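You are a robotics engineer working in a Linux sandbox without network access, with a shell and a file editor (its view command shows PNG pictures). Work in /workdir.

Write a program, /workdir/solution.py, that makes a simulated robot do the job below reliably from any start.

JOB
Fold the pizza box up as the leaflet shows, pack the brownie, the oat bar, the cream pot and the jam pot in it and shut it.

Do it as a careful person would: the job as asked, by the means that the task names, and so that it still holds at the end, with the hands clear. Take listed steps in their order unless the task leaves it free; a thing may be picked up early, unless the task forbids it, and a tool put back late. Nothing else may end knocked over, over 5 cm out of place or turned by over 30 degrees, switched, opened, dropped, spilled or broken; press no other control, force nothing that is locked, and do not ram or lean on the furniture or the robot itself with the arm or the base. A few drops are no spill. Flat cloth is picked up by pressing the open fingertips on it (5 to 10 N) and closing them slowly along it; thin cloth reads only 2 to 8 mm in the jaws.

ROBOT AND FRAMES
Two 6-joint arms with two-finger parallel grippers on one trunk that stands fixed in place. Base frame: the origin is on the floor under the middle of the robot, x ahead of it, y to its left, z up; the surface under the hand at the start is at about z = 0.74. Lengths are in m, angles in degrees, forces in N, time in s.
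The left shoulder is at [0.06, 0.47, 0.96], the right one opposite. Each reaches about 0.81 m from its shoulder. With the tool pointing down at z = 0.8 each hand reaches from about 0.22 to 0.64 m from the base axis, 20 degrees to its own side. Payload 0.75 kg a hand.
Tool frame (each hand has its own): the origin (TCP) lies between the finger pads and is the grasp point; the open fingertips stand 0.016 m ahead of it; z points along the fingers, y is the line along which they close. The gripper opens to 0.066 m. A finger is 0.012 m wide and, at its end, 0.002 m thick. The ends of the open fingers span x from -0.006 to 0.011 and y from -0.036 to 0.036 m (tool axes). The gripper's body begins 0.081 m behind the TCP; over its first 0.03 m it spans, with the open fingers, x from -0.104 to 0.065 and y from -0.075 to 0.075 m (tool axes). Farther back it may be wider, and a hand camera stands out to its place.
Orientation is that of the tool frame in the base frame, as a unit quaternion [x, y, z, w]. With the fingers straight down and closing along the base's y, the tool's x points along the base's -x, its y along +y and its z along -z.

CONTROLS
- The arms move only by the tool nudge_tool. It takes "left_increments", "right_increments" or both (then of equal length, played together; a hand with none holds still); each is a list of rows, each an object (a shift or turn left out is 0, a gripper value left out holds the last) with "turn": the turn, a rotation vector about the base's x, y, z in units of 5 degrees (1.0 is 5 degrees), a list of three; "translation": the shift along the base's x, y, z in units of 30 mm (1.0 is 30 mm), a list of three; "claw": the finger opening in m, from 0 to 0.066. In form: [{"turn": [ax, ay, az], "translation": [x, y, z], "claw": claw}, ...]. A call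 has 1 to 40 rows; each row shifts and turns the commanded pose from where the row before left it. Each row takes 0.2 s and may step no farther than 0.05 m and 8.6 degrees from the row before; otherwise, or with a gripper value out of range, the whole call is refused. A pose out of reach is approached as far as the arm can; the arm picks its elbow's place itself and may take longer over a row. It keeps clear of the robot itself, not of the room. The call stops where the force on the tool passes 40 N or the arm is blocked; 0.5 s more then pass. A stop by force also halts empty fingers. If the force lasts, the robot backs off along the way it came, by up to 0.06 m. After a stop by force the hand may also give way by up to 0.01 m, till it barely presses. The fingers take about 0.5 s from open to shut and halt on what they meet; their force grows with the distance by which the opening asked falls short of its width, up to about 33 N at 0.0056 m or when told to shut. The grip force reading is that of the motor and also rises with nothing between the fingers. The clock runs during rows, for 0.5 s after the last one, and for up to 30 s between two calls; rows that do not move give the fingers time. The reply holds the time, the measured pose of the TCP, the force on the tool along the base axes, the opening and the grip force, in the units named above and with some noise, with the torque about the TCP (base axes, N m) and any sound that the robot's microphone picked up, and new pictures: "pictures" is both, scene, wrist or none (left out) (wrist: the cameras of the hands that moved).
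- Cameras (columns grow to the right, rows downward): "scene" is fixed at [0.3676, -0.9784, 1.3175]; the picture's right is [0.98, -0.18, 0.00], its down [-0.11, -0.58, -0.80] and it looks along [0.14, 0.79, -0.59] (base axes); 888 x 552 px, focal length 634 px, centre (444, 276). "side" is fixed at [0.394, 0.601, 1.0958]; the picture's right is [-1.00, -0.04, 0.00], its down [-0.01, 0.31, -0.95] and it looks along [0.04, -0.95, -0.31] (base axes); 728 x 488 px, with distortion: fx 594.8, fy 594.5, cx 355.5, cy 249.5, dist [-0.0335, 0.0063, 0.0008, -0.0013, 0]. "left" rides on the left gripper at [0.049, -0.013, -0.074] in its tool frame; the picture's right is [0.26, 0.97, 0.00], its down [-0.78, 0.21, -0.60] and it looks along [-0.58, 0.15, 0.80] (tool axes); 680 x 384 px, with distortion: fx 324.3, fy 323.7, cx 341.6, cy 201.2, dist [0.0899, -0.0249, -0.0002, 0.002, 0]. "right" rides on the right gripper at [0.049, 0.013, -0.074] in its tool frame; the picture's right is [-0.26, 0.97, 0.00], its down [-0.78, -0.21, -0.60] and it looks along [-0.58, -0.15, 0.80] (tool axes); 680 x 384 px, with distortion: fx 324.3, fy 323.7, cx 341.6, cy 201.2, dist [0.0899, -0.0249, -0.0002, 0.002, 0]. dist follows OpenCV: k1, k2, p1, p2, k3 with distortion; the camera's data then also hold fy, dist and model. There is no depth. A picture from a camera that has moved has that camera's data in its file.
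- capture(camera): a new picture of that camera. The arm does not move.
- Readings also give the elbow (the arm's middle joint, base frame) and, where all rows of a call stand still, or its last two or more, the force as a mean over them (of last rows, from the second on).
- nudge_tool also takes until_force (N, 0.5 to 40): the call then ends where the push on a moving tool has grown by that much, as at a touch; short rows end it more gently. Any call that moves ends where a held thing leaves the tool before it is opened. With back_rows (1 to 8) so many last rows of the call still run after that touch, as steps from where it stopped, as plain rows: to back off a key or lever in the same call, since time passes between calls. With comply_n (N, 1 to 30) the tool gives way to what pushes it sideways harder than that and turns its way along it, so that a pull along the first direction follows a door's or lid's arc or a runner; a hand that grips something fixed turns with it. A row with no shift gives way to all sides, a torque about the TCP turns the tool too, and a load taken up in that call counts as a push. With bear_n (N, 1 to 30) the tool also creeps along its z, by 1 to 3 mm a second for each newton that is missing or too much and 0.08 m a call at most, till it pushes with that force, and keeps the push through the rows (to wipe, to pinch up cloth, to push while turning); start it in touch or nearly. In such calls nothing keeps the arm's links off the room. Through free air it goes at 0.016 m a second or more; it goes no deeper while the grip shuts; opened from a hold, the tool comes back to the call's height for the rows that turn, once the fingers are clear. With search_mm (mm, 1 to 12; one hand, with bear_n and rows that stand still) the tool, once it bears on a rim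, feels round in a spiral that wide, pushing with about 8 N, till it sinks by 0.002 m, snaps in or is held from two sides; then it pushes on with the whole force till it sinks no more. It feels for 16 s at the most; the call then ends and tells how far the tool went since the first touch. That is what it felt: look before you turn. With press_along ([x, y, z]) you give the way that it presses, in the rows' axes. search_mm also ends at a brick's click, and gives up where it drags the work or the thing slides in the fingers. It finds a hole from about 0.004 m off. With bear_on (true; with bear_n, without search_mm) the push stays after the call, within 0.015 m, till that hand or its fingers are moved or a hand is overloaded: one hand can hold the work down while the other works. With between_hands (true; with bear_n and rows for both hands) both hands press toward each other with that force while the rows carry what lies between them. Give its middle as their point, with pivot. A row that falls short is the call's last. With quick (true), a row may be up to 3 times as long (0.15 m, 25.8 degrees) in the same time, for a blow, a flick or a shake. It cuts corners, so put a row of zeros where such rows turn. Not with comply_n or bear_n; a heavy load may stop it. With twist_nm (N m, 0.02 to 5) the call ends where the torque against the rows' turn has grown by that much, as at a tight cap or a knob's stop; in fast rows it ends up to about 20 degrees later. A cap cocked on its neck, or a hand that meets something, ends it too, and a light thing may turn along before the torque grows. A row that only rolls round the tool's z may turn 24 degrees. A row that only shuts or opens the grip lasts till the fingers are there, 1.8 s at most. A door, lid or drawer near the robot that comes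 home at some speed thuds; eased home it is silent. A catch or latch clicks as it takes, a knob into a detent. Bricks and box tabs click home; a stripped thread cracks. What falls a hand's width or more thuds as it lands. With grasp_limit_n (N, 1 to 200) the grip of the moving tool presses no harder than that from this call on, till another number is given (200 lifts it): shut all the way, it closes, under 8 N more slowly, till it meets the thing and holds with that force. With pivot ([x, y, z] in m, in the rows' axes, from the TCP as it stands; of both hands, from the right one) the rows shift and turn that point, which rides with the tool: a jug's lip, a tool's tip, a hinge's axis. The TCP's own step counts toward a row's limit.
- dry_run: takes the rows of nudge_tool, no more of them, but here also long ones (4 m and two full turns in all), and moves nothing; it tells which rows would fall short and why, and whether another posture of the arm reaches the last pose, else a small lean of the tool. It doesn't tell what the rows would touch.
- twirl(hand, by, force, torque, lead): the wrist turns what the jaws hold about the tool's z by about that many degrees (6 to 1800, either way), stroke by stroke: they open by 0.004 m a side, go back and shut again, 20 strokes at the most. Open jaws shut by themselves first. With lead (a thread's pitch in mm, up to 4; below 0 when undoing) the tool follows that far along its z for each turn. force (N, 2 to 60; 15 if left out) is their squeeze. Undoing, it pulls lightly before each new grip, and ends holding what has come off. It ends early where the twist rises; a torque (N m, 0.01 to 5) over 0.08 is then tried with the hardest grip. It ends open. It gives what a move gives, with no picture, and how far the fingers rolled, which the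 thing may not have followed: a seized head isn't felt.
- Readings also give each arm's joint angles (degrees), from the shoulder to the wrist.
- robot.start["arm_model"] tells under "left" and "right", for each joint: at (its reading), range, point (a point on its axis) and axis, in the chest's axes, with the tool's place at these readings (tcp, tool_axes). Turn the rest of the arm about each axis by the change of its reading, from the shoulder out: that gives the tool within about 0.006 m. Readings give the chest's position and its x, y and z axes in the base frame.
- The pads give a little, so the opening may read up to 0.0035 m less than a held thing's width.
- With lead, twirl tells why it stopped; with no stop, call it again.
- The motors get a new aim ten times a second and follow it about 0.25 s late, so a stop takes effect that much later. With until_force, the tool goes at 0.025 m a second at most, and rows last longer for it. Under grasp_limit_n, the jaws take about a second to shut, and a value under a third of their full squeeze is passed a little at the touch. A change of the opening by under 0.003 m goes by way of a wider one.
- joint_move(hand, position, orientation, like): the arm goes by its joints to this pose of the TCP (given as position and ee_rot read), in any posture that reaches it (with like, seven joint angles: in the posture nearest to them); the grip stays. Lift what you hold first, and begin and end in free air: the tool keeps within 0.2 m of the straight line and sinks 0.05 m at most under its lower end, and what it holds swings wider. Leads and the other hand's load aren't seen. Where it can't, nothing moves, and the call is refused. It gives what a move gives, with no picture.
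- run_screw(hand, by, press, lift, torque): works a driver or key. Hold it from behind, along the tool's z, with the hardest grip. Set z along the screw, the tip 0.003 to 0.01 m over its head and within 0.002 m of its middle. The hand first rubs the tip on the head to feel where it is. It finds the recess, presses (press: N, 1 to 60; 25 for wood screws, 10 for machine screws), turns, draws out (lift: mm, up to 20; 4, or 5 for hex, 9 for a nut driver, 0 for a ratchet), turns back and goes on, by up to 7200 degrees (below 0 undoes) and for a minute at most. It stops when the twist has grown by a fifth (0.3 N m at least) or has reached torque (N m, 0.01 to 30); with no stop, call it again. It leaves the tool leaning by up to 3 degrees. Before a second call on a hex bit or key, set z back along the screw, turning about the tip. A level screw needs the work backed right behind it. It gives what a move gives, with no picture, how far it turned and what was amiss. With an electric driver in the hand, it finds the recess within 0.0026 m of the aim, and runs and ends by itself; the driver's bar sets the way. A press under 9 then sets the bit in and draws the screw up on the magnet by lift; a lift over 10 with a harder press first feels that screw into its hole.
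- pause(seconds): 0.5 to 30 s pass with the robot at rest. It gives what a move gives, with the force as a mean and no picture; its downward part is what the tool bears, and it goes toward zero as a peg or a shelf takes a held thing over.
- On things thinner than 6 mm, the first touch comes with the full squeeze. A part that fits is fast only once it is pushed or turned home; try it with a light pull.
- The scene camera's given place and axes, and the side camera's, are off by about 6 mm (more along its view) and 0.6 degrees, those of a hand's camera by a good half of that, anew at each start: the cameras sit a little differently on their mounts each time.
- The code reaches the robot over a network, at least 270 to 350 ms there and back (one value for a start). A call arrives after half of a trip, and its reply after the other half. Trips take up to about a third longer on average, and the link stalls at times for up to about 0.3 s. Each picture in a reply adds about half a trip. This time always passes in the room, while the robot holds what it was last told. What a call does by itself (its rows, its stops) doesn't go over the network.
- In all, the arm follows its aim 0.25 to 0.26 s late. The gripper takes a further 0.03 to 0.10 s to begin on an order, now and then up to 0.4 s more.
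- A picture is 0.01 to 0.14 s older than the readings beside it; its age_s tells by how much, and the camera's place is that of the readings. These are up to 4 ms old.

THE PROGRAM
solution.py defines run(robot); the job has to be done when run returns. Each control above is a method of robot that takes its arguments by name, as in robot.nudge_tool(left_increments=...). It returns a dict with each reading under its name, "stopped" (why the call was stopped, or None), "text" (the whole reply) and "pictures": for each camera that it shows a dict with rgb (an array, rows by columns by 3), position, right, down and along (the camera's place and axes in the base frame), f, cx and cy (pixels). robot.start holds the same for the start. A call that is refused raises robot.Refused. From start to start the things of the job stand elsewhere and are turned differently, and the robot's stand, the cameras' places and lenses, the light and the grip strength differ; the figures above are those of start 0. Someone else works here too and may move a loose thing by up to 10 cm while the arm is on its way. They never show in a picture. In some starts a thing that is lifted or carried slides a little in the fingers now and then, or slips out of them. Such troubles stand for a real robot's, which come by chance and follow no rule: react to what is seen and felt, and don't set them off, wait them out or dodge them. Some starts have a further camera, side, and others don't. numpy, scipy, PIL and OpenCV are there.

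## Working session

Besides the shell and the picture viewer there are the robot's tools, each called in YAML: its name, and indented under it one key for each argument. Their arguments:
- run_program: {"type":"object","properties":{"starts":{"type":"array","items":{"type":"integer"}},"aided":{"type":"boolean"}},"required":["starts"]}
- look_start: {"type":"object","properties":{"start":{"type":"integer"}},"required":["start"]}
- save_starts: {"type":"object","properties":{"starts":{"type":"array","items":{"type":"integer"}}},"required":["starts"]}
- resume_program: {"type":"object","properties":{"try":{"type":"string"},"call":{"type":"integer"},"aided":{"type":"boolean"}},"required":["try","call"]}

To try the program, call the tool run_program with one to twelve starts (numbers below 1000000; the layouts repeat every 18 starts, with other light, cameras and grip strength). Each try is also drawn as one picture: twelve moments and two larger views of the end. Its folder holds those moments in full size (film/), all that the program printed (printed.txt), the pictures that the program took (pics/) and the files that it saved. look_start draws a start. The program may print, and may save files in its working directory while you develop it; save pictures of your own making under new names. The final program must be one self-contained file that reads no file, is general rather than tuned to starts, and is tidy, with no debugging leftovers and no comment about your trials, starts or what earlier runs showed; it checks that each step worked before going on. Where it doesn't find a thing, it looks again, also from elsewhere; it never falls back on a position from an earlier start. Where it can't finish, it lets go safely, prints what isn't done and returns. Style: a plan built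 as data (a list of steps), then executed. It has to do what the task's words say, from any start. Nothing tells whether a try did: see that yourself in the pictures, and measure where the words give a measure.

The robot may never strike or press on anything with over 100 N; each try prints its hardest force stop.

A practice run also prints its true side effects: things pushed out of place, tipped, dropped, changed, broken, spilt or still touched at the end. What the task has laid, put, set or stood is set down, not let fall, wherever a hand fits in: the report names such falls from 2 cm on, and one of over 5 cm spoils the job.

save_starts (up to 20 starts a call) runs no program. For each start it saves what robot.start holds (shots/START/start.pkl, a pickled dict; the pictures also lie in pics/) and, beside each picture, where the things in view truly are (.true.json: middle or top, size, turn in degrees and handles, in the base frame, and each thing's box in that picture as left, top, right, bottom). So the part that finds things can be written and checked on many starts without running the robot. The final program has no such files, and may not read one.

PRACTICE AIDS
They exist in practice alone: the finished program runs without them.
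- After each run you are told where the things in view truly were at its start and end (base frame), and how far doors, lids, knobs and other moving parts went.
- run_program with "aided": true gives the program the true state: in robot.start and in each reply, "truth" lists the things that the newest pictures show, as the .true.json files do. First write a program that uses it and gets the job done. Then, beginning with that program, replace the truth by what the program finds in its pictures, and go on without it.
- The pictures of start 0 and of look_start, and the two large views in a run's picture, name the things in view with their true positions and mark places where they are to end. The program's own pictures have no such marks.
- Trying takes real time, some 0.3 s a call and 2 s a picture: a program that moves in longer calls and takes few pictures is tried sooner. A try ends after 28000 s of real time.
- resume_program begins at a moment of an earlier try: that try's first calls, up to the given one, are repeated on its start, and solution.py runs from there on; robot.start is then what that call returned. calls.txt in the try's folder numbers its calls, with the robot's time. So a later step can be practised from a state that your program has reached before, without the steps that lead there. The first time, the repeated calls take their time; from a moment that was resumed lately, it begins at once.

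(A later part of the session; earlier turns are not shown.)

```bash
cd /workdir/dev; sed -i 136,146d src/m7_pack.py; cat src/m7_a_snack.py src/m7_pack.py src/m8_plan.py final.py
```

```text
def dark_brown(light, red, yellow):
    return ramp(light, -0.3, -0.6) * ramp(yellow, 0, -0.12) * np.interp(cv2.blur(red - 0.7 * yellow, (3, 3)), [0, 0.07, 0.3, 0.4], [0, 1, 1, 0])


def orange(light, red, yellow):
    return ramp(cv2.morphologyEx(yellow, cv2.MORPH_CLOSE, np.ones((7, 7))), 0.09, 0.2) * ramp(red, -0.08, 0)


def bright_red(light, red, yellow):
    return cv2.morphologyEx(ramp(red - 0.7 * yellow, 0.22, 0.42), cv2.MORPH_CLOSE, np.ones((9, 9)))


def printed_white(light, red, yellow):
    ground = cv2.morphologyEx(light, cv2.MORPH_CLOSE, np.ones((7, 7)))
    white = ramp(cv2.dilate(yellow, np.ones((5, 5))), -0.08, -0.2) * ramp(red - 0.7 * yellow, 0.2, 0.1) * ramp(ground, -0.5, -0.25)
    bluer = cv2.medianBlur(np.uint8(np.clip(128 + 80 * (red + yellow), 0, 255)), 13) / 80 - 1.6 - (red + yellow)
    return np.minimum(1, 12 * cv2.blur(np.float32(white * ramp(ground - light, 0.03, 0.12) * ramp(bluer, 0.02, 0.08)), (13, 13)))


class Snack:
    """A thing to pack: its size and colour, the turn that leaves it looking the same, and its spot in the box (x, y, azimuth)."""

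    def __init__(self, name, size, colour, symmetry, spot):
        self.name, self.size, self.colour, self.symmetry, self.spot = name, vec(*size), colour, symmetry, spot
        self.round, self.pose, self.dropped, self.stays = symmetry < 90, None, False, False
        self.corners = np.array([(*share * point, z) for z, share in ((0, 0.82 if self.round else 1), (size[2], 1)) for point in self.rim(0)])

    @property
    def tilt(self):
        return np.degrees(np.arccos(np.clip(self.pose.R[2, 2], -1, 1)))

    def rim(self, yaw):
        if self.round:
            return self.size[0] / 2 * polar(np.arange(0, 360, 10)).T
        return (np.array([(1, 1), (-1, 1), (-1, -1), (1, -1)]) * self.size[:2] / 2) @ turn(Z, yaw)[:2, :2].T

    def stencils(self, yaw, foot):
        """Weights for the colour in and round its outline, and for the edges along its top, with its foot seen so far off."""
        def filled(points):
            mask = np.zeros((131, 131), np.uint8)
            cv2.fillConvexPoly(mask, cv2.convexHull(np.int32(np.round(16 * (points + 65)))), 255, cv2.LINE_AA, 4)
            return np.float32(mask) / 255

        top = filled(self.rim(yaw))
        body = top if self.round else filled(np.vstack([self.rim(yaw), self.rim(yaw) + foot]))
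        ring = cv2.dilate(body, np.ones((17, 17))) - body
        slope = slope_of(cv2.GaussianBlur(top, (0, 0), 0.8))
        return body / body.sum() - 0.7 * ring / ring.sum(), slope ** 2 / np.sum(np.abs(slope) ** 2)


def snacks():
    return {snack.name: snack for snack in [
        Snack('brownie', (52, 52, 24), dark_brown, 90, (-27, 41, 90)), Snack('oat bar', (75, 40, 20), orange, 180, (-30, -33, 90)),
        Snack('jam pot', (45, 45, 21), bright_red, 30, (32, -42, 90)), Snack('cream pot', (45, 45, 21), printed_white, 30, (42, 29, 0))]}


def slope_of(level):
    return (cv2.Sobel(level, cv2.CV_32F, 1, 0) + 1j * cv2.Sobel(level, cv2.CV_32F, 0, 1)) / 8


def match(sight, picture, snack, near, span, turns):
    """The score and the pose of the best fit of a snack standing within span of a pose, in a view laid out from above at 1 mm a pixel."""
    eye, centre = sight.eye(picture), near.p + snack.size[2] * Z
    ys, xs = np.mgrid[-span - 65:span + 66, -span - 65:span + 66]
    pixels = picture.project(eye.inv()(centre + np.dstack([xs, ys, 0 * xs])))
    seen = np.float32(picture.shows(pixels))
    shades = cv2.split(cv2.remap(against_wood(picture.rgb), np.float32(pixels), None, cv2.INTER_LINEAR))
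    colour = snack.colour(*shades) * seen
    slopes = [weight * slope_of(shade) for weight, shade in zip((1, 2, 2), shades)]
    edges = seen * sum(slope ** 2 for slope in slopes) / (sum(np.abs(slope) ** 2 for slope in slopes) + 0.02 ** 2)
    foot = (eye.p - centre)[:2] * snack.size[2] / (eye.p - near.p)[2]
    fits = []
    for yaw in rotvec(near.R)[2] + (vec(0) if snack.round else turns):
        area, rim = snack.stencils(yaw, foot)
        inside, along, across = (cv2.matchTemplate(np.float32(a), np.float32(b), cv2.TM_CCORR) for a, b in ((colour, area), (edges.real, rim.real), (edges.imag, rim.imag)))
        _, best, _, (u, v) = cv2.minMaxLoc(np.maximum(inside, 0) * (0.5 + np.maximum(along + across, 0)))
        fits.append((best, u - span, v - span, yaw))
    best, x, y, yaw = max(fits)
    return best, Pose(near.p + [x, y, 0], turn(Z, yaw))


def spot(sight, picture, snack, near, span):
    """How well, and where, a picture shows a snack standing within span of a pose."""
    sight.mask_fingers(picture)
    _, pose = match(sight, picture, snack, near, span, np.arange(0, snack.symmetry, 15) - snack.symmetry / 2)
    return match(sight, picture, snack, pose, 12, np.arange(-12, 13, 2))


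def make_out(sight, pictures, snack):
    """How well, and in what pose near its last, the outline of a snack that lies any way round fits its colour in several pictures."""
    def placed(v):
        pose = Pose(v[:3], turn(v[3:], 2)) @ Pose(-snack.size[2] / 2 * Z)
        return pose + max(0, sight.box.p[2] - pose(snack.corners)[:, 2].min()) * Z

    def cover(v):
        """The weight and the number of the pixels within the outline."""
        sums, points = np.zeros(2), placed(v)(snack.corners)
        for picture, eye, weight in views:
            mask = cv2.fillConvexPoly(np.zeros(weight.shape, np.uint8), cv2.convexHull(np.int32(16 * picture.project(eye(points)))), 1, cv2.LINE_8, 4)
            sums += cv2.countNonZero(mask) * vec(cv2.mean(weight, mask)[0], 1)
        return sums

    def polished(v, reach):
        return minimize(lambda v: -cover(v)[0], v, method='Nelder-Mead', options={'initial_simplex': v + reach * np.eye(7, 6), 'maxfev': 300}).x

    views = []
    for picture in pictures:
        sight.mask_fingers(picture)
        eye, (light, red, yellow) = sight.eye(picture).inv(), cv2.split(against_wood(picture.rgb))
        rim = picture.project((eye @ sight.box)([(80, 84, RIM), (-80, 84, RIM), (-80, -80, RIM), (80, -80, RIM)]))
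        colour, inside = snack.colour(light, red, yellow), cv2.fillConvexPoly(np.zeros(light.shape, np.uint8), np.int32(rim), 1)
        tint = np.where(inside, ramp(red + yellow, -0.45, -0.3), 0.55 * picture.wood)
        views.append((picture, eye, np.float32(colour + (1 - colour) * (tint - 0.7)) * picture.clear))
    grid = [*snack.pose.p[:2], sight.box.p[2]] + np.mgrid[-80:81:5, -80:81:5, 10:50:5].reshape(3, -1).T
    middle = grid[sum(cv2.blur(weight, (31, 31))[picture.at(picture.project(eye(grid)))] for picture, eye, weight in views).argmax()]
    starts = [np.r_[middle, rotvec(turn(Z, yaw) @ turn(axis, tilt)) / 2] for yaw in range(0, 360, 20) for axis in (X, Y) for tilt in (0, 30, 60, 90)]
    fits = [polished(v, 10) for v in sorted(starts, key=lambda v: -cover(v)[0])[::2][:10]]
    best = polished(max(fits, key=lambda v: cover(v)[0]), 4)
    weight, count = cover(best)
    pose = placed(best)
    upside_down = pose.R[2, 2] < (-0.5 if snack.round else 0)
    return weight / max(count, 1), pose @ swing(snack.size[2] / 2 * Z, X, 180 * upside_down)




TRAY = 5
LIKELY, SURE = 0.35, 0.55


def grip_at(place, azimuth, tilt):
    """The pose that holds a snack standing at this place, with the hand leaning toward its camera's side."""
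    return Pose(place + 7 * Z, turn(Z, azimuth) @ turn(Y, tilt) @ down(0))


def backed_off(grip):
    """The pose from which a hand's camera has what it is to grip in full view."""
    return grip @ Pose(-75 * Z)


def in_box(job, snack):
    return np.abs(job.sight.box.inv()(snack.pose.p)[:2]).max() < 85


def opening_for(job, snack):
    return min(OPEN, snack.size[1] + 10) if in_box(job, snack) else OPEN


def room(job, snack, grip):
    """How far the open fingers would stay from the other snacks and from the box's walls."""
    def fingers(height):
        return grip([(0, side * (opening_for(job, snack) / 2 + 2 + 0.5 * height), -height) for side in (1, -1)])

    beyond = np.abs(job.sight.box.inv()(fingers(36))[:, :2]).max(1) - 88
    gaps = [(np.abs(other.pose.inv()(fingers(15))) - other.size / 2)[:, :2].max(1) for other in job.snacks.values() if other.pose and other is not snack]
    return np.min([-beyond if in_box(job, snack) else beyond, *gaps])


def strain(arm, pose):
    """How far the wrist is rolled in a pose."""
    return abs(arm.solve(pose)[0][5])


def choose_grips(job, arm, snack, place, azimuths, tilts):
    """The most upright poses in which an arm can take a snack and set it down at a place."""
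    for tilt in tilts:
        takes = [grip_at(snack.pose.p, rotvec(snack.pose.R)[2] + change, tilt) for change in range(0, 360, snack.symmetry)]
        leaves = [grip_at(place, azimuth, tilt) for azimuth in azimuths]
        takes, leaves = ([pose for pose in poses if all(map(arm.reaches, (pose, pose + 60 * Z, backed_off(pose))))] for poses in (takes, leaves))
        if takes and leaves:
            return min(takes, key=lambda pose: strain(arm, pose) - 15 * min(8, room(job, snack, pose))), min(leaves, key=lambda pose: strain(arm, pose))
    return None


def relay(job):
    """A place on the table that both hands reach."""
    return vec(max(job.edge + 45, 320), -56, job.sight.box.p[2])


def next_move(job, snack):
    """The arm that takes a snack on, its two poses and how high it carries: the right into the box, or either to the relay."""
    box = job.sight.box
    grips = choose_grips(job, job.right, snack, box([*snack.spot[:2], CARD]), job.sight['box'][3] + snack.spot[2] + vec(0, 180), (0, 10))
    if grips:
        return job.right, *grips, 65
    for tilt in (0, 10, 20, 30, 40, 50):
        for arm, azimuths in ((job.left, (120, 90, 150)), (job.right, (240, 270, 210))):
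            grips = choose_grips(job, arm, snack, relay(job), azimuths, [tilt])
            if grips:
                return arm, *grips, 45
    raise Trouble(f'the {snack.name} is out of reach')


def look_at(job, arm, point, aside=0):
    """A picture of a point on the table from high up, with the camera turned so far aside from the arm."""
    way = arm.chain.points[0] - point
    job.clear_way(arm)
    arm.travel(arm.facing(point, down(np.degrees(np.arctan2(way[1], way[0])) + aside), 350, ABOVE_TIPS), claw=OPEN, height=950 * (arm is job.right))
    return job.picture(arm.name)


def nearer_arm(job, snack):
    return job.left if snack.pose.p[1] > -20 else job.right


def search(job, snack):
    """Whether a snack is found lying flat anywhere on the table. Notes the others that come into plain view."""
    sight, left, right = job.sight, job.left, job.right
    views = [(left, (360, 240)), (left, (360, 120)), (left, (440, 240)), (left, (480, 160)), (right, relay(job)[:2]), (right, sight.box.p[:2]),
             (left, (280, 200)), (left, (480, 280)), (left, (280, 120)), (left, (440, 120)), (left, (540, 0))]
    if snack.pose:
        views.insert(0, (nearer_arm(job, snack), snack.pose.p[:2]))
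    snack.pose, best = None, LIKELY
    for arm, place in views:
        point = vec(*place, sight.box.p[2] + TRAY)
        picture = look_at(job, arm, point)
        for other in job.snacks.values():
            if other is snack or not other.pose:
                score, pose = spot(sight, picture, other, Pose(point), 260)
                if other is snack and score > best:
                    snack.pose, best = pose, score
                elif score > SURE:
                    other.pose = pose
        if best > SURE:
            break
    return snack.pose is not None


def parallax(sight, snack, sightings):
    """How much higher a snack's top lies than was taken for granted where these pictures showed it."""
    places = np.array([pose(snack.size[2] * Z) for _, pose in sightings])
    rays = np.array([sight.eye(picture).p for picture, _ in sightings]) - places
    rays = rays / rays[:, 2:] - np.mean(rays / rays[:, 2:], 0)
    return -np.sum(places * rays) / np.sum(rays * rays)


def lies_flat(job, snack):
    """See from three sides how a snack lies: it may lean on a wall, stand on edge or lie on another snack.
    A white pot on its side does not stand out from the card; if it was last over the box and is nowhere else, it stays there."""
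    sight, over_box, near = job.sight, in_box(job, snack), Pose([*snack.pose.p[:2], job.sight.box.p[2] + TRAY])
    pictures = [look_at(job, nearer_arm(job, snack), near.p, aside) for aside in (-80, 0, 80)]
    scores, poses = zip(*(spot(sight, picture, snack, near, 100) for picture in pictures))
    sightings = [(picture, pose) for picture, score, pose in zip(pictures, scores, poses) if score > 0.45]
    if len(sightings) > 1 and parallax(sight, snack, sightings) < 3:
        snack.pose = poses[np.argmax(scores)]
        return True
    white = snack.colour is printed_white
    score, pose = (0, None) if white else make_out(sight, pictures, snack)
    if score > 0.3:
        snack.pose = pose
        if snack.tilt > 18 or pose.p[2] > near.p[2] + 10:
            return False
        snack.pose = Pose([*pose.p[:2], near.p[2]], turn(Z, rotvec(pose.R)[2]))
    elif not search(job, snack):
        if not (white and over_box):
            raise Trouble(f'the {snack.name} is not to be seen')
        print(f'The {snack.name} has come down in the box, but not upright.')
        snack.stays = True
    return True


def lay_flat(job, snack):
    """Take a snack by two upright sides and set it down at the relay, turned toward lying flat. It stays if it is wedged in the box, below the rim."""
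    box, arm, normal = job.sight.box, nearer_arm(job, snack), snack.pose.R[:, 2]
    hinge, corners = unit(np.cross(normal, Z) + 1e-6 * X), snack.pose(snack.corners)
    sides = [hinge] if snack.round else [axis for axis, size in zip(snack.pose.R.T, snack.size) if size < 60]
    across = min(sides, key=lambda axis: abs(axis[2]) + 0.3 * abs(axis @ normal))
    takes = [Pose(corners.mean(0) - 5 * Z, down(np.degrees(np.arctan2(across[1], across[0])) + side)) for side in (90, -90)]
    snack.stays = in_box(job, snack) and corners[:, 2].max() < box.p[2] + RIM + 4 and room(job, snack, takes[0]) < 0
    if snack.stays:
        return
    moves = []
    for yaw in range(0, 360, 20):
        R = turn(Z, yaw) @ turn(hinge, min(snack.tilt, 40))
        place = relay(job) + [20, 0, 1 - np.min((corners - takes[0].p) @ R[2])]
        moves += [(take, Pose(place, R @ take.R)) for take in takes if -R[:, 2] @ box.R[:, 1] > -0.1]
    moves = [move for move in moves if all(arm.reaches(pose + rise * Z) for pose in move for rise in (0, 70))]
    if not moves:
        raise Trouble(f'the {snack.name} is out of reach')
    take, leave = min(moves, key=lambda move: sum(strain(arm, pose) for pose in move) + 150 * move[1].R[2, 0])
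    job.clear_way(arm)
    arm.travel(take + 70 * Z, claw=opening_for(job, snack), height=880)
    arm.settle(take + 60 * Z)
    carry(job, arm, snack, take, leave, RIM + 12 + take.p[2] - corners[:, 2].min())


def recover(job, snack):
    """Find a snack that has slipped or is not where it should be, and see that it lies flat."""
    for _ in range(4):
        if snack.stays or lies_flat(job, snack):
            return
        lay_flat(job, snack)
    raise Trouble(f'the {snack.name} does not come to lie flat')


def see(job, arm, snack):
    """Whether a snack shows about its last place from where a hand is."""
    score, pose = spot(job.sight, job.picture(arm.name), snack, snack.pose, 100)
    if score > LIKELY:
        snack.pose = pose
    return score > LIKELY


def line_up(job, arm, snack, take):
    """Bring the open fingers close over a snack. False, with the hand drawn back, if a last look finds it elsewhere."""
    arm.move(take + 45 * Z, take + 30 * Z, claw=opening_for(job, snack), step=15)
    arm.settle(take + 30 * Z)
    _, found = spot(job.sight, job.picture(arm.name), snack, snack.pose, 50)
    if np.linalg.norm(found.p - snack.pose.p) < 7:
        return True
    arm.move(take + 45 * Z, backed_off(take), claw=[arm.claw, OPEN], step=15)
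    return False


def carry(job, arm, snack, take, leave, clear):
    """Pick a snack up and set it down, with the fingertips so high over the table between. False as soon as it is not in the fingers."""
    least = snack.size[1] - 14 if snack.tilt < 1 else 12
    arm.move(take, step=8)
    arm.settle(take, tries=2)
    arm.move(arm.goal, claw=0, free=False, wait=6, grasp_limit_n=4)
    lifted, over = (Pose([*pose.p[:2], job.sight.box.p[2] + clear], pose.R) for pose in (take, leave))
    for stage in [lambda: arm.move(lifted, step=12), lambda: arm.settle(lifted, 4), lambda: arm.travel(over, height=0), lambda: arm.settle(over, 2),
                  lambda: arm.move(leave + 10 * Z, step=10), lambda: arm.settle(leave + 8 * Z, tries=2),
                  lambda: arm.move(leave, step=3, wait=1), lambda: arm.settle(leave, tries=1)]:
        snack.dropped = not least < arm.width < snack.size[1] + 8
        if snack.dropped:
            break
        stage()
    snack.pose = Pose([*arm.pose.p[:2], leave.p[2] - 7], leave.R @ take.R.T @ snack.pose.R)
    arm.move(arm.goal, claw=min(OPEN, snack.size[1] + 9), free=False, wait=4, grasp_limit_n=200)
    arm.move(arm.goal @ Pose(-35 * Z), backed_off(arm.goal), claw=[arm.claw, OPEN], step=15)
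    return not snack.dropped


def packed(job, snack):
    """Whether a snack has been set down in its spot in the box, or lies elsewhere in it where the fingers do not get round it."""
    if snack.stays or not in_box(job, snack):
        return snack.stays
    astray = np.linalg.norm(job.sight.box.inv()(snack.pose.p)[:2] - snack.spot[:2])
    return astray < 16 and not snack.dropped or room(job, snack, next_move(job, snack)[1]) < 0


def move_on(job, snack):
    """Take a snack into the box or to the relay, after a look from close by. False if it is not found, not held or not seen there after."""
    for _ in range(3):
        if next_move(job, snack)[0] is job.right:
            job.look_down()
        (arm, take, leave, clear), before = next_move(job, snack), snack.pose
        job.clear_way(arm)
        arm.travel(backed_off(take), claw=OPEN, height=880)
        if not see(job, arm, snack):
            return False
        if snack.pose.near(before, 20, 15):
            take = snack.pose @ before.inv() @ take
            return line_up(job, arm, snack, take) and carry(job, arm, snack, take, leave, clear) and see(job, arm, snack)
    return False


def pack(job, name):
    """Put a snack in its spot in the box."""
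    snack = job.snacks[name]
    if not (snack.pose or snack.stays or search(job, snack)):
        raise Trouble(f'the {name} is not to be seen')
    for _ in range(10):
        if packed(job, snack):
            return
        if not move_on(job, snack):
            recover(job, snack)
    raise Trouble(f'the {name} does not get into the box')


def check_packing(job):
    """See that all the snacks are in the box, and pack again any that is not."""
    for name, snack in job.snacks.items():
        job.look_down()
        if not (snack.stays or see(job, job.right, snack)):
            recover(job, snack)
        pack(job, name)


PLAN = [
    (survey,),
    (make_room,),
    (fold, 'right side', 85, 156),
    (set_station, 105, -275, 170),
    (fold, 'left side', 83, 156),
    (fold_ear, 'right front ear', 62, 125),
    (fold_ear, 'left front ear', 62, 125),
    (fold_ear, 'right back ear', 84, 152),
    (fold_ear, 'left back ear', 84, 152),
    (fold, 'wall top', 55, 113),
    (fold, 'front wall', 52, 93),
    (lock_front,),
    (set_station, 95, -350, 198),
    (fold, 'right lid wing', 85, 158),
    (fold, 'left lid wing', 85, 158),
    (fold, 'lid flap', 62, 118),
    (set_station, 75, -205, 187, 14),
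    (hold_front,),
    (lift_lid,),
    (raise_lid,),
    (let_go,),
    (pack, 'brownie'),
    (pack, 'oat bar'),
    (pack, 'jam pot'),
    (pack, 'cream pot'),
    (check_packing,),
    (shut_lid,)]


def withdraw(arm):
    """Set down what a hand carries, let go and get clear."""
    arm.anchor()
    if arm.claw == 0 and arm.width > 25:
        arm.move(Pose([*arm.goal.p[:2], arm.job.sight.box.p[2] + 7], arm.goal.R), step=5, until_force=8)
    arm.move(arm.goal, claw=min(OPEN, arm.width + 12), wait=3, grasp_limit_n=200)
    arm.move(arm.goal @ Pose(-60 * Z), step=12)
    arm.park()


def run(robot):
    job = Job(robot)
    for number, (step, *details) in enumerate(PLAN):
        try:
            step(job, *details)
        except (Trouble, robot.Refused) as reason:
            print(f'Stopped: {reason}. Not done:')
            for step, *details in PLAN[number:]:
                print('-', step.__name__.replace('_', ' '), *(detail for detail in details if isinstance(detail, str)))
            for arm in (job.left, job.right):
                try:
                    withdraw(arm)
                except (Trouble, robot.Refused) as reason:
                    print(f'The {arm.name} hand stays where it is: {reason}.')
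            return
    print('The box is folded, packed and shut.')
```

```bash
cd /workdir/dev; cat src/m0_geom.py src/m3_arm.py src/m4_job.py
```

```text
"""Fold a pizza box blank, pack four snacks in it and shut it.

Lengths are in mm and angles in degrees. The box frame lies on the table under the middle of
the box's floor: x toward its right side, y toward its lid, z up.
"""
import cv2
import numpy as np
from scipy.ndimage import map_coordinates
from scipy.optimize import minimize
from scipy.spatial.transform import Rotation

X, Y, Z = np.eye(3)
TIP = np.array([3.2, 0, 16])
OPEN = 66.0


class Trouble(Exception):
    """A step could not be finished."""


def vec(*values):
    return np.array(values, float)


def unit(v):
    return v / np.linalg.norm(v, axis=-1, keepdims=True)


def polar(angle):
    return vec(np.cos(np.radians(angle)), np.sin(np.radians(angle)))


def ramp(value, low, high):
    return np.clip((value - low) / (high - low), 0, 1)


def turn(axis, angle):
    return cv2.Rodrigues(np.radians(angle) * np.asarray(axis, float))[0]


def rotvec(R):
    return Rotation.from_matrix(R).as_rotvec(degrees=True)


def wrap(angle):
    return (angle + 180) % 360 - 180


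class Pose:
    """A rigid placement; pose @ pose chains two, pose(points) carries points."""

    def __init__(self, p=(0, 0, 0), R=np.eye(3)):
        self.p, self.R = np.array(p, float), R

    def __matmul__(self, other):
        return Pose(self(other.p), self.R @ other.R)

    def __call__(self, points):
        return np.asarray(points, float) @ self.R.T + self.p

    def __add__(self, shift):
        return Pose(self.p + shift, self.R)

    def inv(self):
        return Pose(-self.p @ self.R, self.R.T)

    def near(self, other, shift, spin):
        return np.linalg.norm(self.p - other.p) < shift and np.linalg.norm(rotvec(self.R @ other.R.T)) < spin

    def toward(self, other, share):
        return Pose(self.p + share * (other.p - self.p), turn(rotvec(other.R @ self.R.T), share) @ self.R)


def swing(point, axis, angle):
    """The turn about a line."""
    R = turn(axis, angle)
    return Pose(point - R @ point, R)


class Chain:
    """An arm's six joints, from the shoulder to the middle between the fingertips."""
    JOINTS = [0, 1, 3, 4, 5, 6]

    def __init__(self, model, chest):
        self.zero = np.array(model['at'])[self.JOINTS]
        self.range = np.array(model['range'])[self.JOINTS]
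        self.points = chest(1000 * np.array(model['point'])[self.JOINTS])
        self.axes = unit(np.array(model['axis'])[self.JOINTS]) @ chest.R.T
        tool = Pose(1000 * np.array(model['tcp']), Rotation.from_matrix(np.array(model['tool_axes']).T).as_matrix())
        self.tool = chest @ tool @ Pose(TIP)

    def forward(self, q):
        """The fingertips' pose and each joint's axis and point."""
        R, p, axes, points = np.eye(3), np.zeros(3), np.empty((6, 3)), np.empty((6, 3))
        for i in range(6):
            axes[i], points[i] = R @ self.axes[i], R @ self.points[i] + p
            R = R @ turn(self.axes[i], q[i] - self.zero[i])
            p = points[i] - R @ self.points[i]
        return Pose(p, R) @ self.tool, axes, points

    def inverse(self, pose, q):
        """The joint angles near q for a pose, and how far they miss it."""
        for _ in range(40):
            now, axes, points = self.forward(q)
            miss = np.r_[pose.p - now.p, 200 * np.radians(rotvec(pose.R @ now.R.T))]
            if np.linalg.norm(miss) < 0.02:
                break
            J = np.vstack([np.cross(axes, now.p - points).T, 200 * axes.T])
            step = np.degrees(J.T @ np.linalg.solve(J @ J.T + 10 * np.eye(6), miss))
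            q = np.clip(q + step * min(1, 20 / np.abs(step).max()), *self.range.T)
        return q, np.linalg.norm(miss)

    def weight(self, q):
        """Roughly the torque that the arm's own weight puts on each joint, in N m."""
        pose, axes, points = self.forward(q)
        masses = [(0.9, pose(vec(15, 0, -136)), 6), (0.7, (points[2] + points[4]) / 2, 3), (1.2, (points[1] + points[2]) / 2, 2)]
        return sum(-0.00981 * kg * np.cross(axes, at - points)[:, 2] * (np.arange(6) < n) for kg, at, n in masses)


FRICTION = vec(0.15, 0.75, 0.4, 0.1, 0.15, 0.15)
STIFFNESS = vec(2.2, 4.4, 4, 1.35, 2.5, 0.18)
# Rays of the right hand's camera in the tool's axes: its middle, and one that passes clear of the fingers.
AHEAD, ABOVE_TIPS = vec(-0.58, -0.15, 0.8), vec(-0.33, -0.09, 0.94)


def down(azimuth):
    """Fingers straight down, with the camera's side toward this azimuth."""
    return turn(Z, azimuth) @ np.diag([1.0, -1, -1])


class Arm:
    """Moves one hand's fingertips to true poses in the base frame, allowing for the joints' errors, friction and give."""

    def __init__(self, job, name):
        self.job, self.name, self.chain = job, name, job.sight.chains[name]
        self.slack = np.zeros(6)
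        self.claw = self.claw_sent = self.width
        self.anchor()

    def reading(self, name):
        return np.array(self.job.reply[f'{self.name}_{name}'])

    @property
    def q(self):
        tool = Pose(1000 * self.reading('position'), Rotation.from_quat(self.reading('ee_rot')).as_matrix())
        return self.chain.inverse(tool @ Pose(TIP), self.reading('joint angles')[Chain.JOINTS])[0]

    @property
    def pose(self):
        return self.job.sight.hand(self.name, self.q)

    @property
    def width(self):
        return 1000 * float(self.reading('gripper_width'))

    def anchor(self):
        """Reckon the next move from where the hand has come to rest."""
        self.q_goal, self.goal, self.load = self.q, self.pose, np.zeros(6)
        self.aim = self.chain.forward(self.q_goal + FRICTION * self.slack)[0]

    def solve(self, pose, q=None):
        """The joint readings at which the fingertips have this pose, and how far they miss it."""
        sight, miss = self.job.sight, 0
        if q is None:
            way = pose.p - 200 * pose.R[:, 2] - self.chain.points[0]
            mirror = np.sign(self.chain.axes[0, 2])
            q = vec(mirror * np.degrees(np.arctan2(way[1], way[0])), 25, 80, 0, 70, 0)
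            q[5] = mirror * rotvec(self.chain.forward(q)[0].R.T @ pose.R)[2]
        for _ in range(2):
            bend = sight.bend(self.name, q)
            q, miss = self.chain.inverse(pose + -sight[self.name + ' foot'], q + bend)
            q = q - bend
        return q, miss

    def reaches(self, pose):
        """Whether the pose is in easy reach."""
        q, miss = self.solve(pose)
        return miss < 1 and q[2] > 36

    def easier(self, path):
        """Which of two ways round, 1 or -1, the wrist takes a path with less strain."""
        return min((1, -1), key=lambda side: max(abs(q[5]) + 100 * miss for q, miss in map(self.solve, path(side))))

    def facing(self, target, R, distance, ray=AHEAD):
        """A pose in reach from which the hand's camera has a point in view, along this ray."""
        pose = Pose(target - R @ ((distance * ray + vec(46, 13, -90)) * [1, 1 if self.name == 'right' else -1, 1]), R)
        for _ in range(15):
            if not self.reaches(pose):
                pose += 20 * unit((self.chain.points[0] - pose.p) * [1, 1, 0])
        return pose

    def rows_to(self, q, claw):
        """The rows that take the command on to these joint readings. Small changes of the opening are held back, since the jaws would open wide for them."""
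        self.slack = np.clip(self.slack + (q - self.q_goal) / 0.12, -1, 1)
        if self.load[2] < -10:
            self.slack[1] = max(self.slack[1], 0.2)
        pose, axes, points = self.chain.forward(q)
        give = (np.cross(axes, pose.p - points) @ self.load[:3] + axes @ self.load[3:]) / 1000 / STIFFNESS
        aim = self.chain.forward(q + FRICTION * self.slack + give)[0]
        shift, spin = aim(-TIP) - self.aim(-TIP), rotvec(aim.R @ self.aim.R.T)
        count = int(max(np.linalg.norm(shift) / 49, np.linalg.norm(spin) / 8.5)) + 1
        self.q_goal, self.aim = q, aim
        row, claw = {'translation': (shift / count / 30).tolist(), 'turn': (spin / count / 5).tolist()}, float(np.clip(claw, 0, OPEN))
        if abs(claw - self.claw_sent) > 3.05 or claw == OPEN:
            row['claw'], self.claw_sent = claw / 1000, claw
        return [row] * count

    def send(self, rows, free, **options):
        for first in range(0, len(rows), 40):
            reply = self.job.call('nudge_tool', **{self.name + '_increments': rows[first:first + 40]}, **options)
            if reply['stopped']:
                self.slack, self.claw_sent = np.zeros(6), self.width
                break
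        if free or reply['stopped']:
            self.anchor()
        return reply

    def move(self, *path, claw=None, step=30, spin=7, free=True, push=None, wait=0, **options):
        """Go straight from pose to pose; claw may list one opening for each. push is the force and the torque
        (N mm, about the fingertips) to put on what the fingers touch; in touch it lasts till another is given."""
        rows, stops, start = [], [], self.load
        end = push if push is not None else np.zeros(6) if free else start
        for pose, self.claw in zip(path, np.broadcast_to(self.claw if claw is None else claw, len(path))):
            count = int(max(np.linalg.norm(pose.p - self.goal.p) / step, np.linalg.norm(rotvec(pose.R @ self.goal.R.T)) / spin)) + 1
            stops += [(self.goal.toward(pose, i / count), self.claw) for i in range(1, count + 1)]
            self.goal = pose
        stops += stops[-1:] * wait
        for i, (pose, opening) in enumerate(stops, 1):
            q, miss = self.solve(pose, self.q_goal)
            if miss > 6:
                raise Trouble(f'the {self.name} hand cannot reach {pose.p.round()}')
            self.load = start + (end - start) * min(1, i / min(3, len(stops)))
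            rows += self.rows_to(q, opening)
        return self.send(rows, free, **options)

    def travel(self, pose, claw=None, height=850):
        """Go to a pose by the joints, through free air, with the fingertips at that height or higher on the way."""
        self.claw = self.claw if claw is None else claw
        q, miss = self.solve(pose)
        if miss > 2:
            raise Trouble(f'the {self.name} hand cannot reach {pose.p.round()}')
        stops = [self.solve(self.goal + max(0, height - self.goal.p[2]) * Z, self.q_goal)[0], self.solve(pose + max(0, height - pose.p[2]) * Z, q)[0], q]
        rows, self.goal, self.load = [], pose, np.zeros(6)
        for stop in stops:
            start = self.q_goal
            count = int(np.max(np.abs(stop - start) / [5, 5, 5, 7, 7, 7.5]) + 0.9)
            for i in range(1, count + 1):
                rows += self.rows_to(start + (stop - start) * i / count, self.claw)
        return self.send(rows or self.rows_to(q, self.claw), True)

    def park(self):
        """Get out of the other hand's way and out of the pictures."""
        pose = Pose([370, 520, 980], down(180)) if self.name == 'left' else Pose([330, -430, 1010], down(190))
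        if np.linalg.norm(self.goal.p - pose.p) > 30:
            self.travel(pose, claw=OPEN, height=900 if self.name == 'left' else 1000)

    def settle(self, pose, within=1.2, tries=3, **options):
        """Correct what the soft joints have left of a move."""
        for _ in range(tries):
            if self.pose.near(pose, within, 0.6 * within):
                break
            self.move(pose, wait=1, **options)


class Cell:
    """The robot, its arms and what it has seen."""

    def __init__(self, robot):
        self.robot, self.reply, self.clicks = robot, robot.start, 0
        chest = Pose(1000 * np.array(self.reply['chest position']), np.array(self.reply['chest axes']).T)
        self.sight = Sight({hand: Chain(self.reply['arm_model'][hand], chest) for hand in ('right', 'left')})
        self.right, self.left = Arm(self, 'right'), Arm(self, 'left')

    def call(self, control, **arguments):
        reply = getattr(self.robot, control)(**arguments)
        self.reply = {**self.reply, **reply}
        self.clicks += str(reply.get('heard')).count('click')
        return reply

    def picture(self, camera):
        data = self.call('capture', camera=camera)['pictures'][camera]
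        if camera == 'scene':
            return Picture(camera, data)
        arm = getattr(self, camera)
        return Picture(camera, data, arm.q, arm.width)


class Job(Cell):
    """The robot at work on the box."""

    def __init__(self, robot):
        super().__init__(robot)
        self.snacks, self.edge, self.station = snacks(), None, None

    def look(self, ranges=None, shift=6):
        """See where the box lies, and how the creases named stand within their ranges."""
        sight, ranges = self.sight, ranges or {}
        cameras = ['scene', 'right'] if sight.angles['back wall'] < 15 else ['right', 'scene'] if sight.angles['lid'] > 80 else ['right']
        for attempt in range(4):
            pictures = [self.picture(camera) for camera in cameras]
            if sight.observe(pictures, ranges, shift + 5 * attempt):
                return
            for picture in pictures[:attempt + 1]:
                if sight.find_box(picture, 130, 36, ~sight.moved(ranges).any(1)) and sight.observe(pictures, ranges, 3):
                    return
            self.overlook(*[(0, 0), (60, -30), (-40, 30), (0, 0)][attempt])
        raise Trouble('the box cannot be made out')

    def overlook(self, along=0, azimuth=0):
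        """Bring the right hand's camera over the box, high enough to clear a lid that stands up."""
        box = self.sight.box
        self.right.travel(self.right.facing(box([0, along, 0]), box.R @ down(azimuth), 350, ABOVE_TIPS), claw=OPEN, height=1000 * (self.sight.angles['back wall'] > 15))

    def clear_way(self, arm):
        (self.left if arm is self.right else self.right).park()

    def look_down(self, ranges=None, shift=3):
        self.clear_way(self.right)
        self.overlook()
        self.look(ranges, shift)

    def hover(self, place, claw=OPEN):
        """Bring the right hand to a pose that goes with the box, and look; again if the box has been moved meanwhile."""
        seen = None
        for _ in range(4):
            pose = place()
            if pose.near(self.right.goal, 25, 8):
                return
            self.right.travel(pose, claw=claw)
            if seen and pose.near(seen, 25, 8):
                return
            self.look(shift=2)
            seen = pose
        raise Trouble('the box does not stay in its place')


VIEWS = {'right': [((0, 40), 0, (0, 0), 280), ((0, -80), 70, (0, 20), 200), ((0, 200), -70, (20, 0), 210), ((0, 130), 20, (0, -35), 200)],
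         'left': [((0, -60), -70, (0, 0), 360), ((0, -100), -120, (20, 0), 280), ((0, -100), -10, (25, 0), 260), ((0, -80), -60, (20, 15), 290)]}


def table_edge(sight, picture):
    """How far ahead the table's near edge lies: where its wood begins, to the right of the robot's middle."""
    xs, ys = np.meshgrid(np.arange(120, 420, 4), np.arange(-600, 100, 10))
    pixels = picture.project(sight.eye(picture).inv()(np.dstack([xs, ys, np.full(xs.shape, sight.box.p[2])])))
    u, v = np.moveaxis(np.clip(pixels, 0, picture.size - 1).astype(int), -1, 0)
    red, _, blue = np.moveaxis(cv2.blur(picture.rgb, (3, 3))[v, u].astype(float), -1, 0)
    wood = picture.shows(pixels) & (red > 1.45 * blue + 10) & (red > 0.3 * picture.bright)
    share = wood.mean(0)
    return xs[0, np.argmax(share > 0.35 * share.max())]


def card_share(job, picture, points):
    """At what share of these points, given in the box frame, a picture shows white card."""
    job.sight.mask_fingers(picture)
    pixels = picture.project((job.sight.eye(picture).inv() @ job.sight.box)(points))
    u, v = pixels[picture.shows(pixels)].astype(int).T
    light, _, yellow = against_wood(picture.rgb)[v, u].T
    return np.mean((light > -0.7) & (yellow < -0.17)) if len(u) else 0


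def survey(job):
    """Find the blank, and learn the right arm's errors from pictures of it taken in several postures."""
    sight, arm = job.sight, job.right
    job.left.park()
    for spot in ([330, -420, 1020], [300, -150, 1050], [350, -600, 1000]):
        arm.travel(Pose(spot, down(180)))
        scene = job.picture('scene')
        if sight.find_box(scene, 190, 54):
            break
    else:
        raise Trouble('the blank is not to be seen')
    job.edge = table_edge(sight, scene)
    calibrate(job, job.right)


def calibrate(job, arm):
    """Learn an arm's errors from pictures of the blank taken in several postures."""
    sight = job.sight
    for target, azimuth, lean, distance in VIEWS[arm.name]:
        arm.travel(arm.facing(sight.box([*target, 0]), sight.box.R @ turn([*lean, 0], 1) @ down(azimuth), distance))
        picture = job.picture(arm.name)
        sight.see_fingers(picture)
        if not sight.update(picture):
            job.look(shift=20)
```

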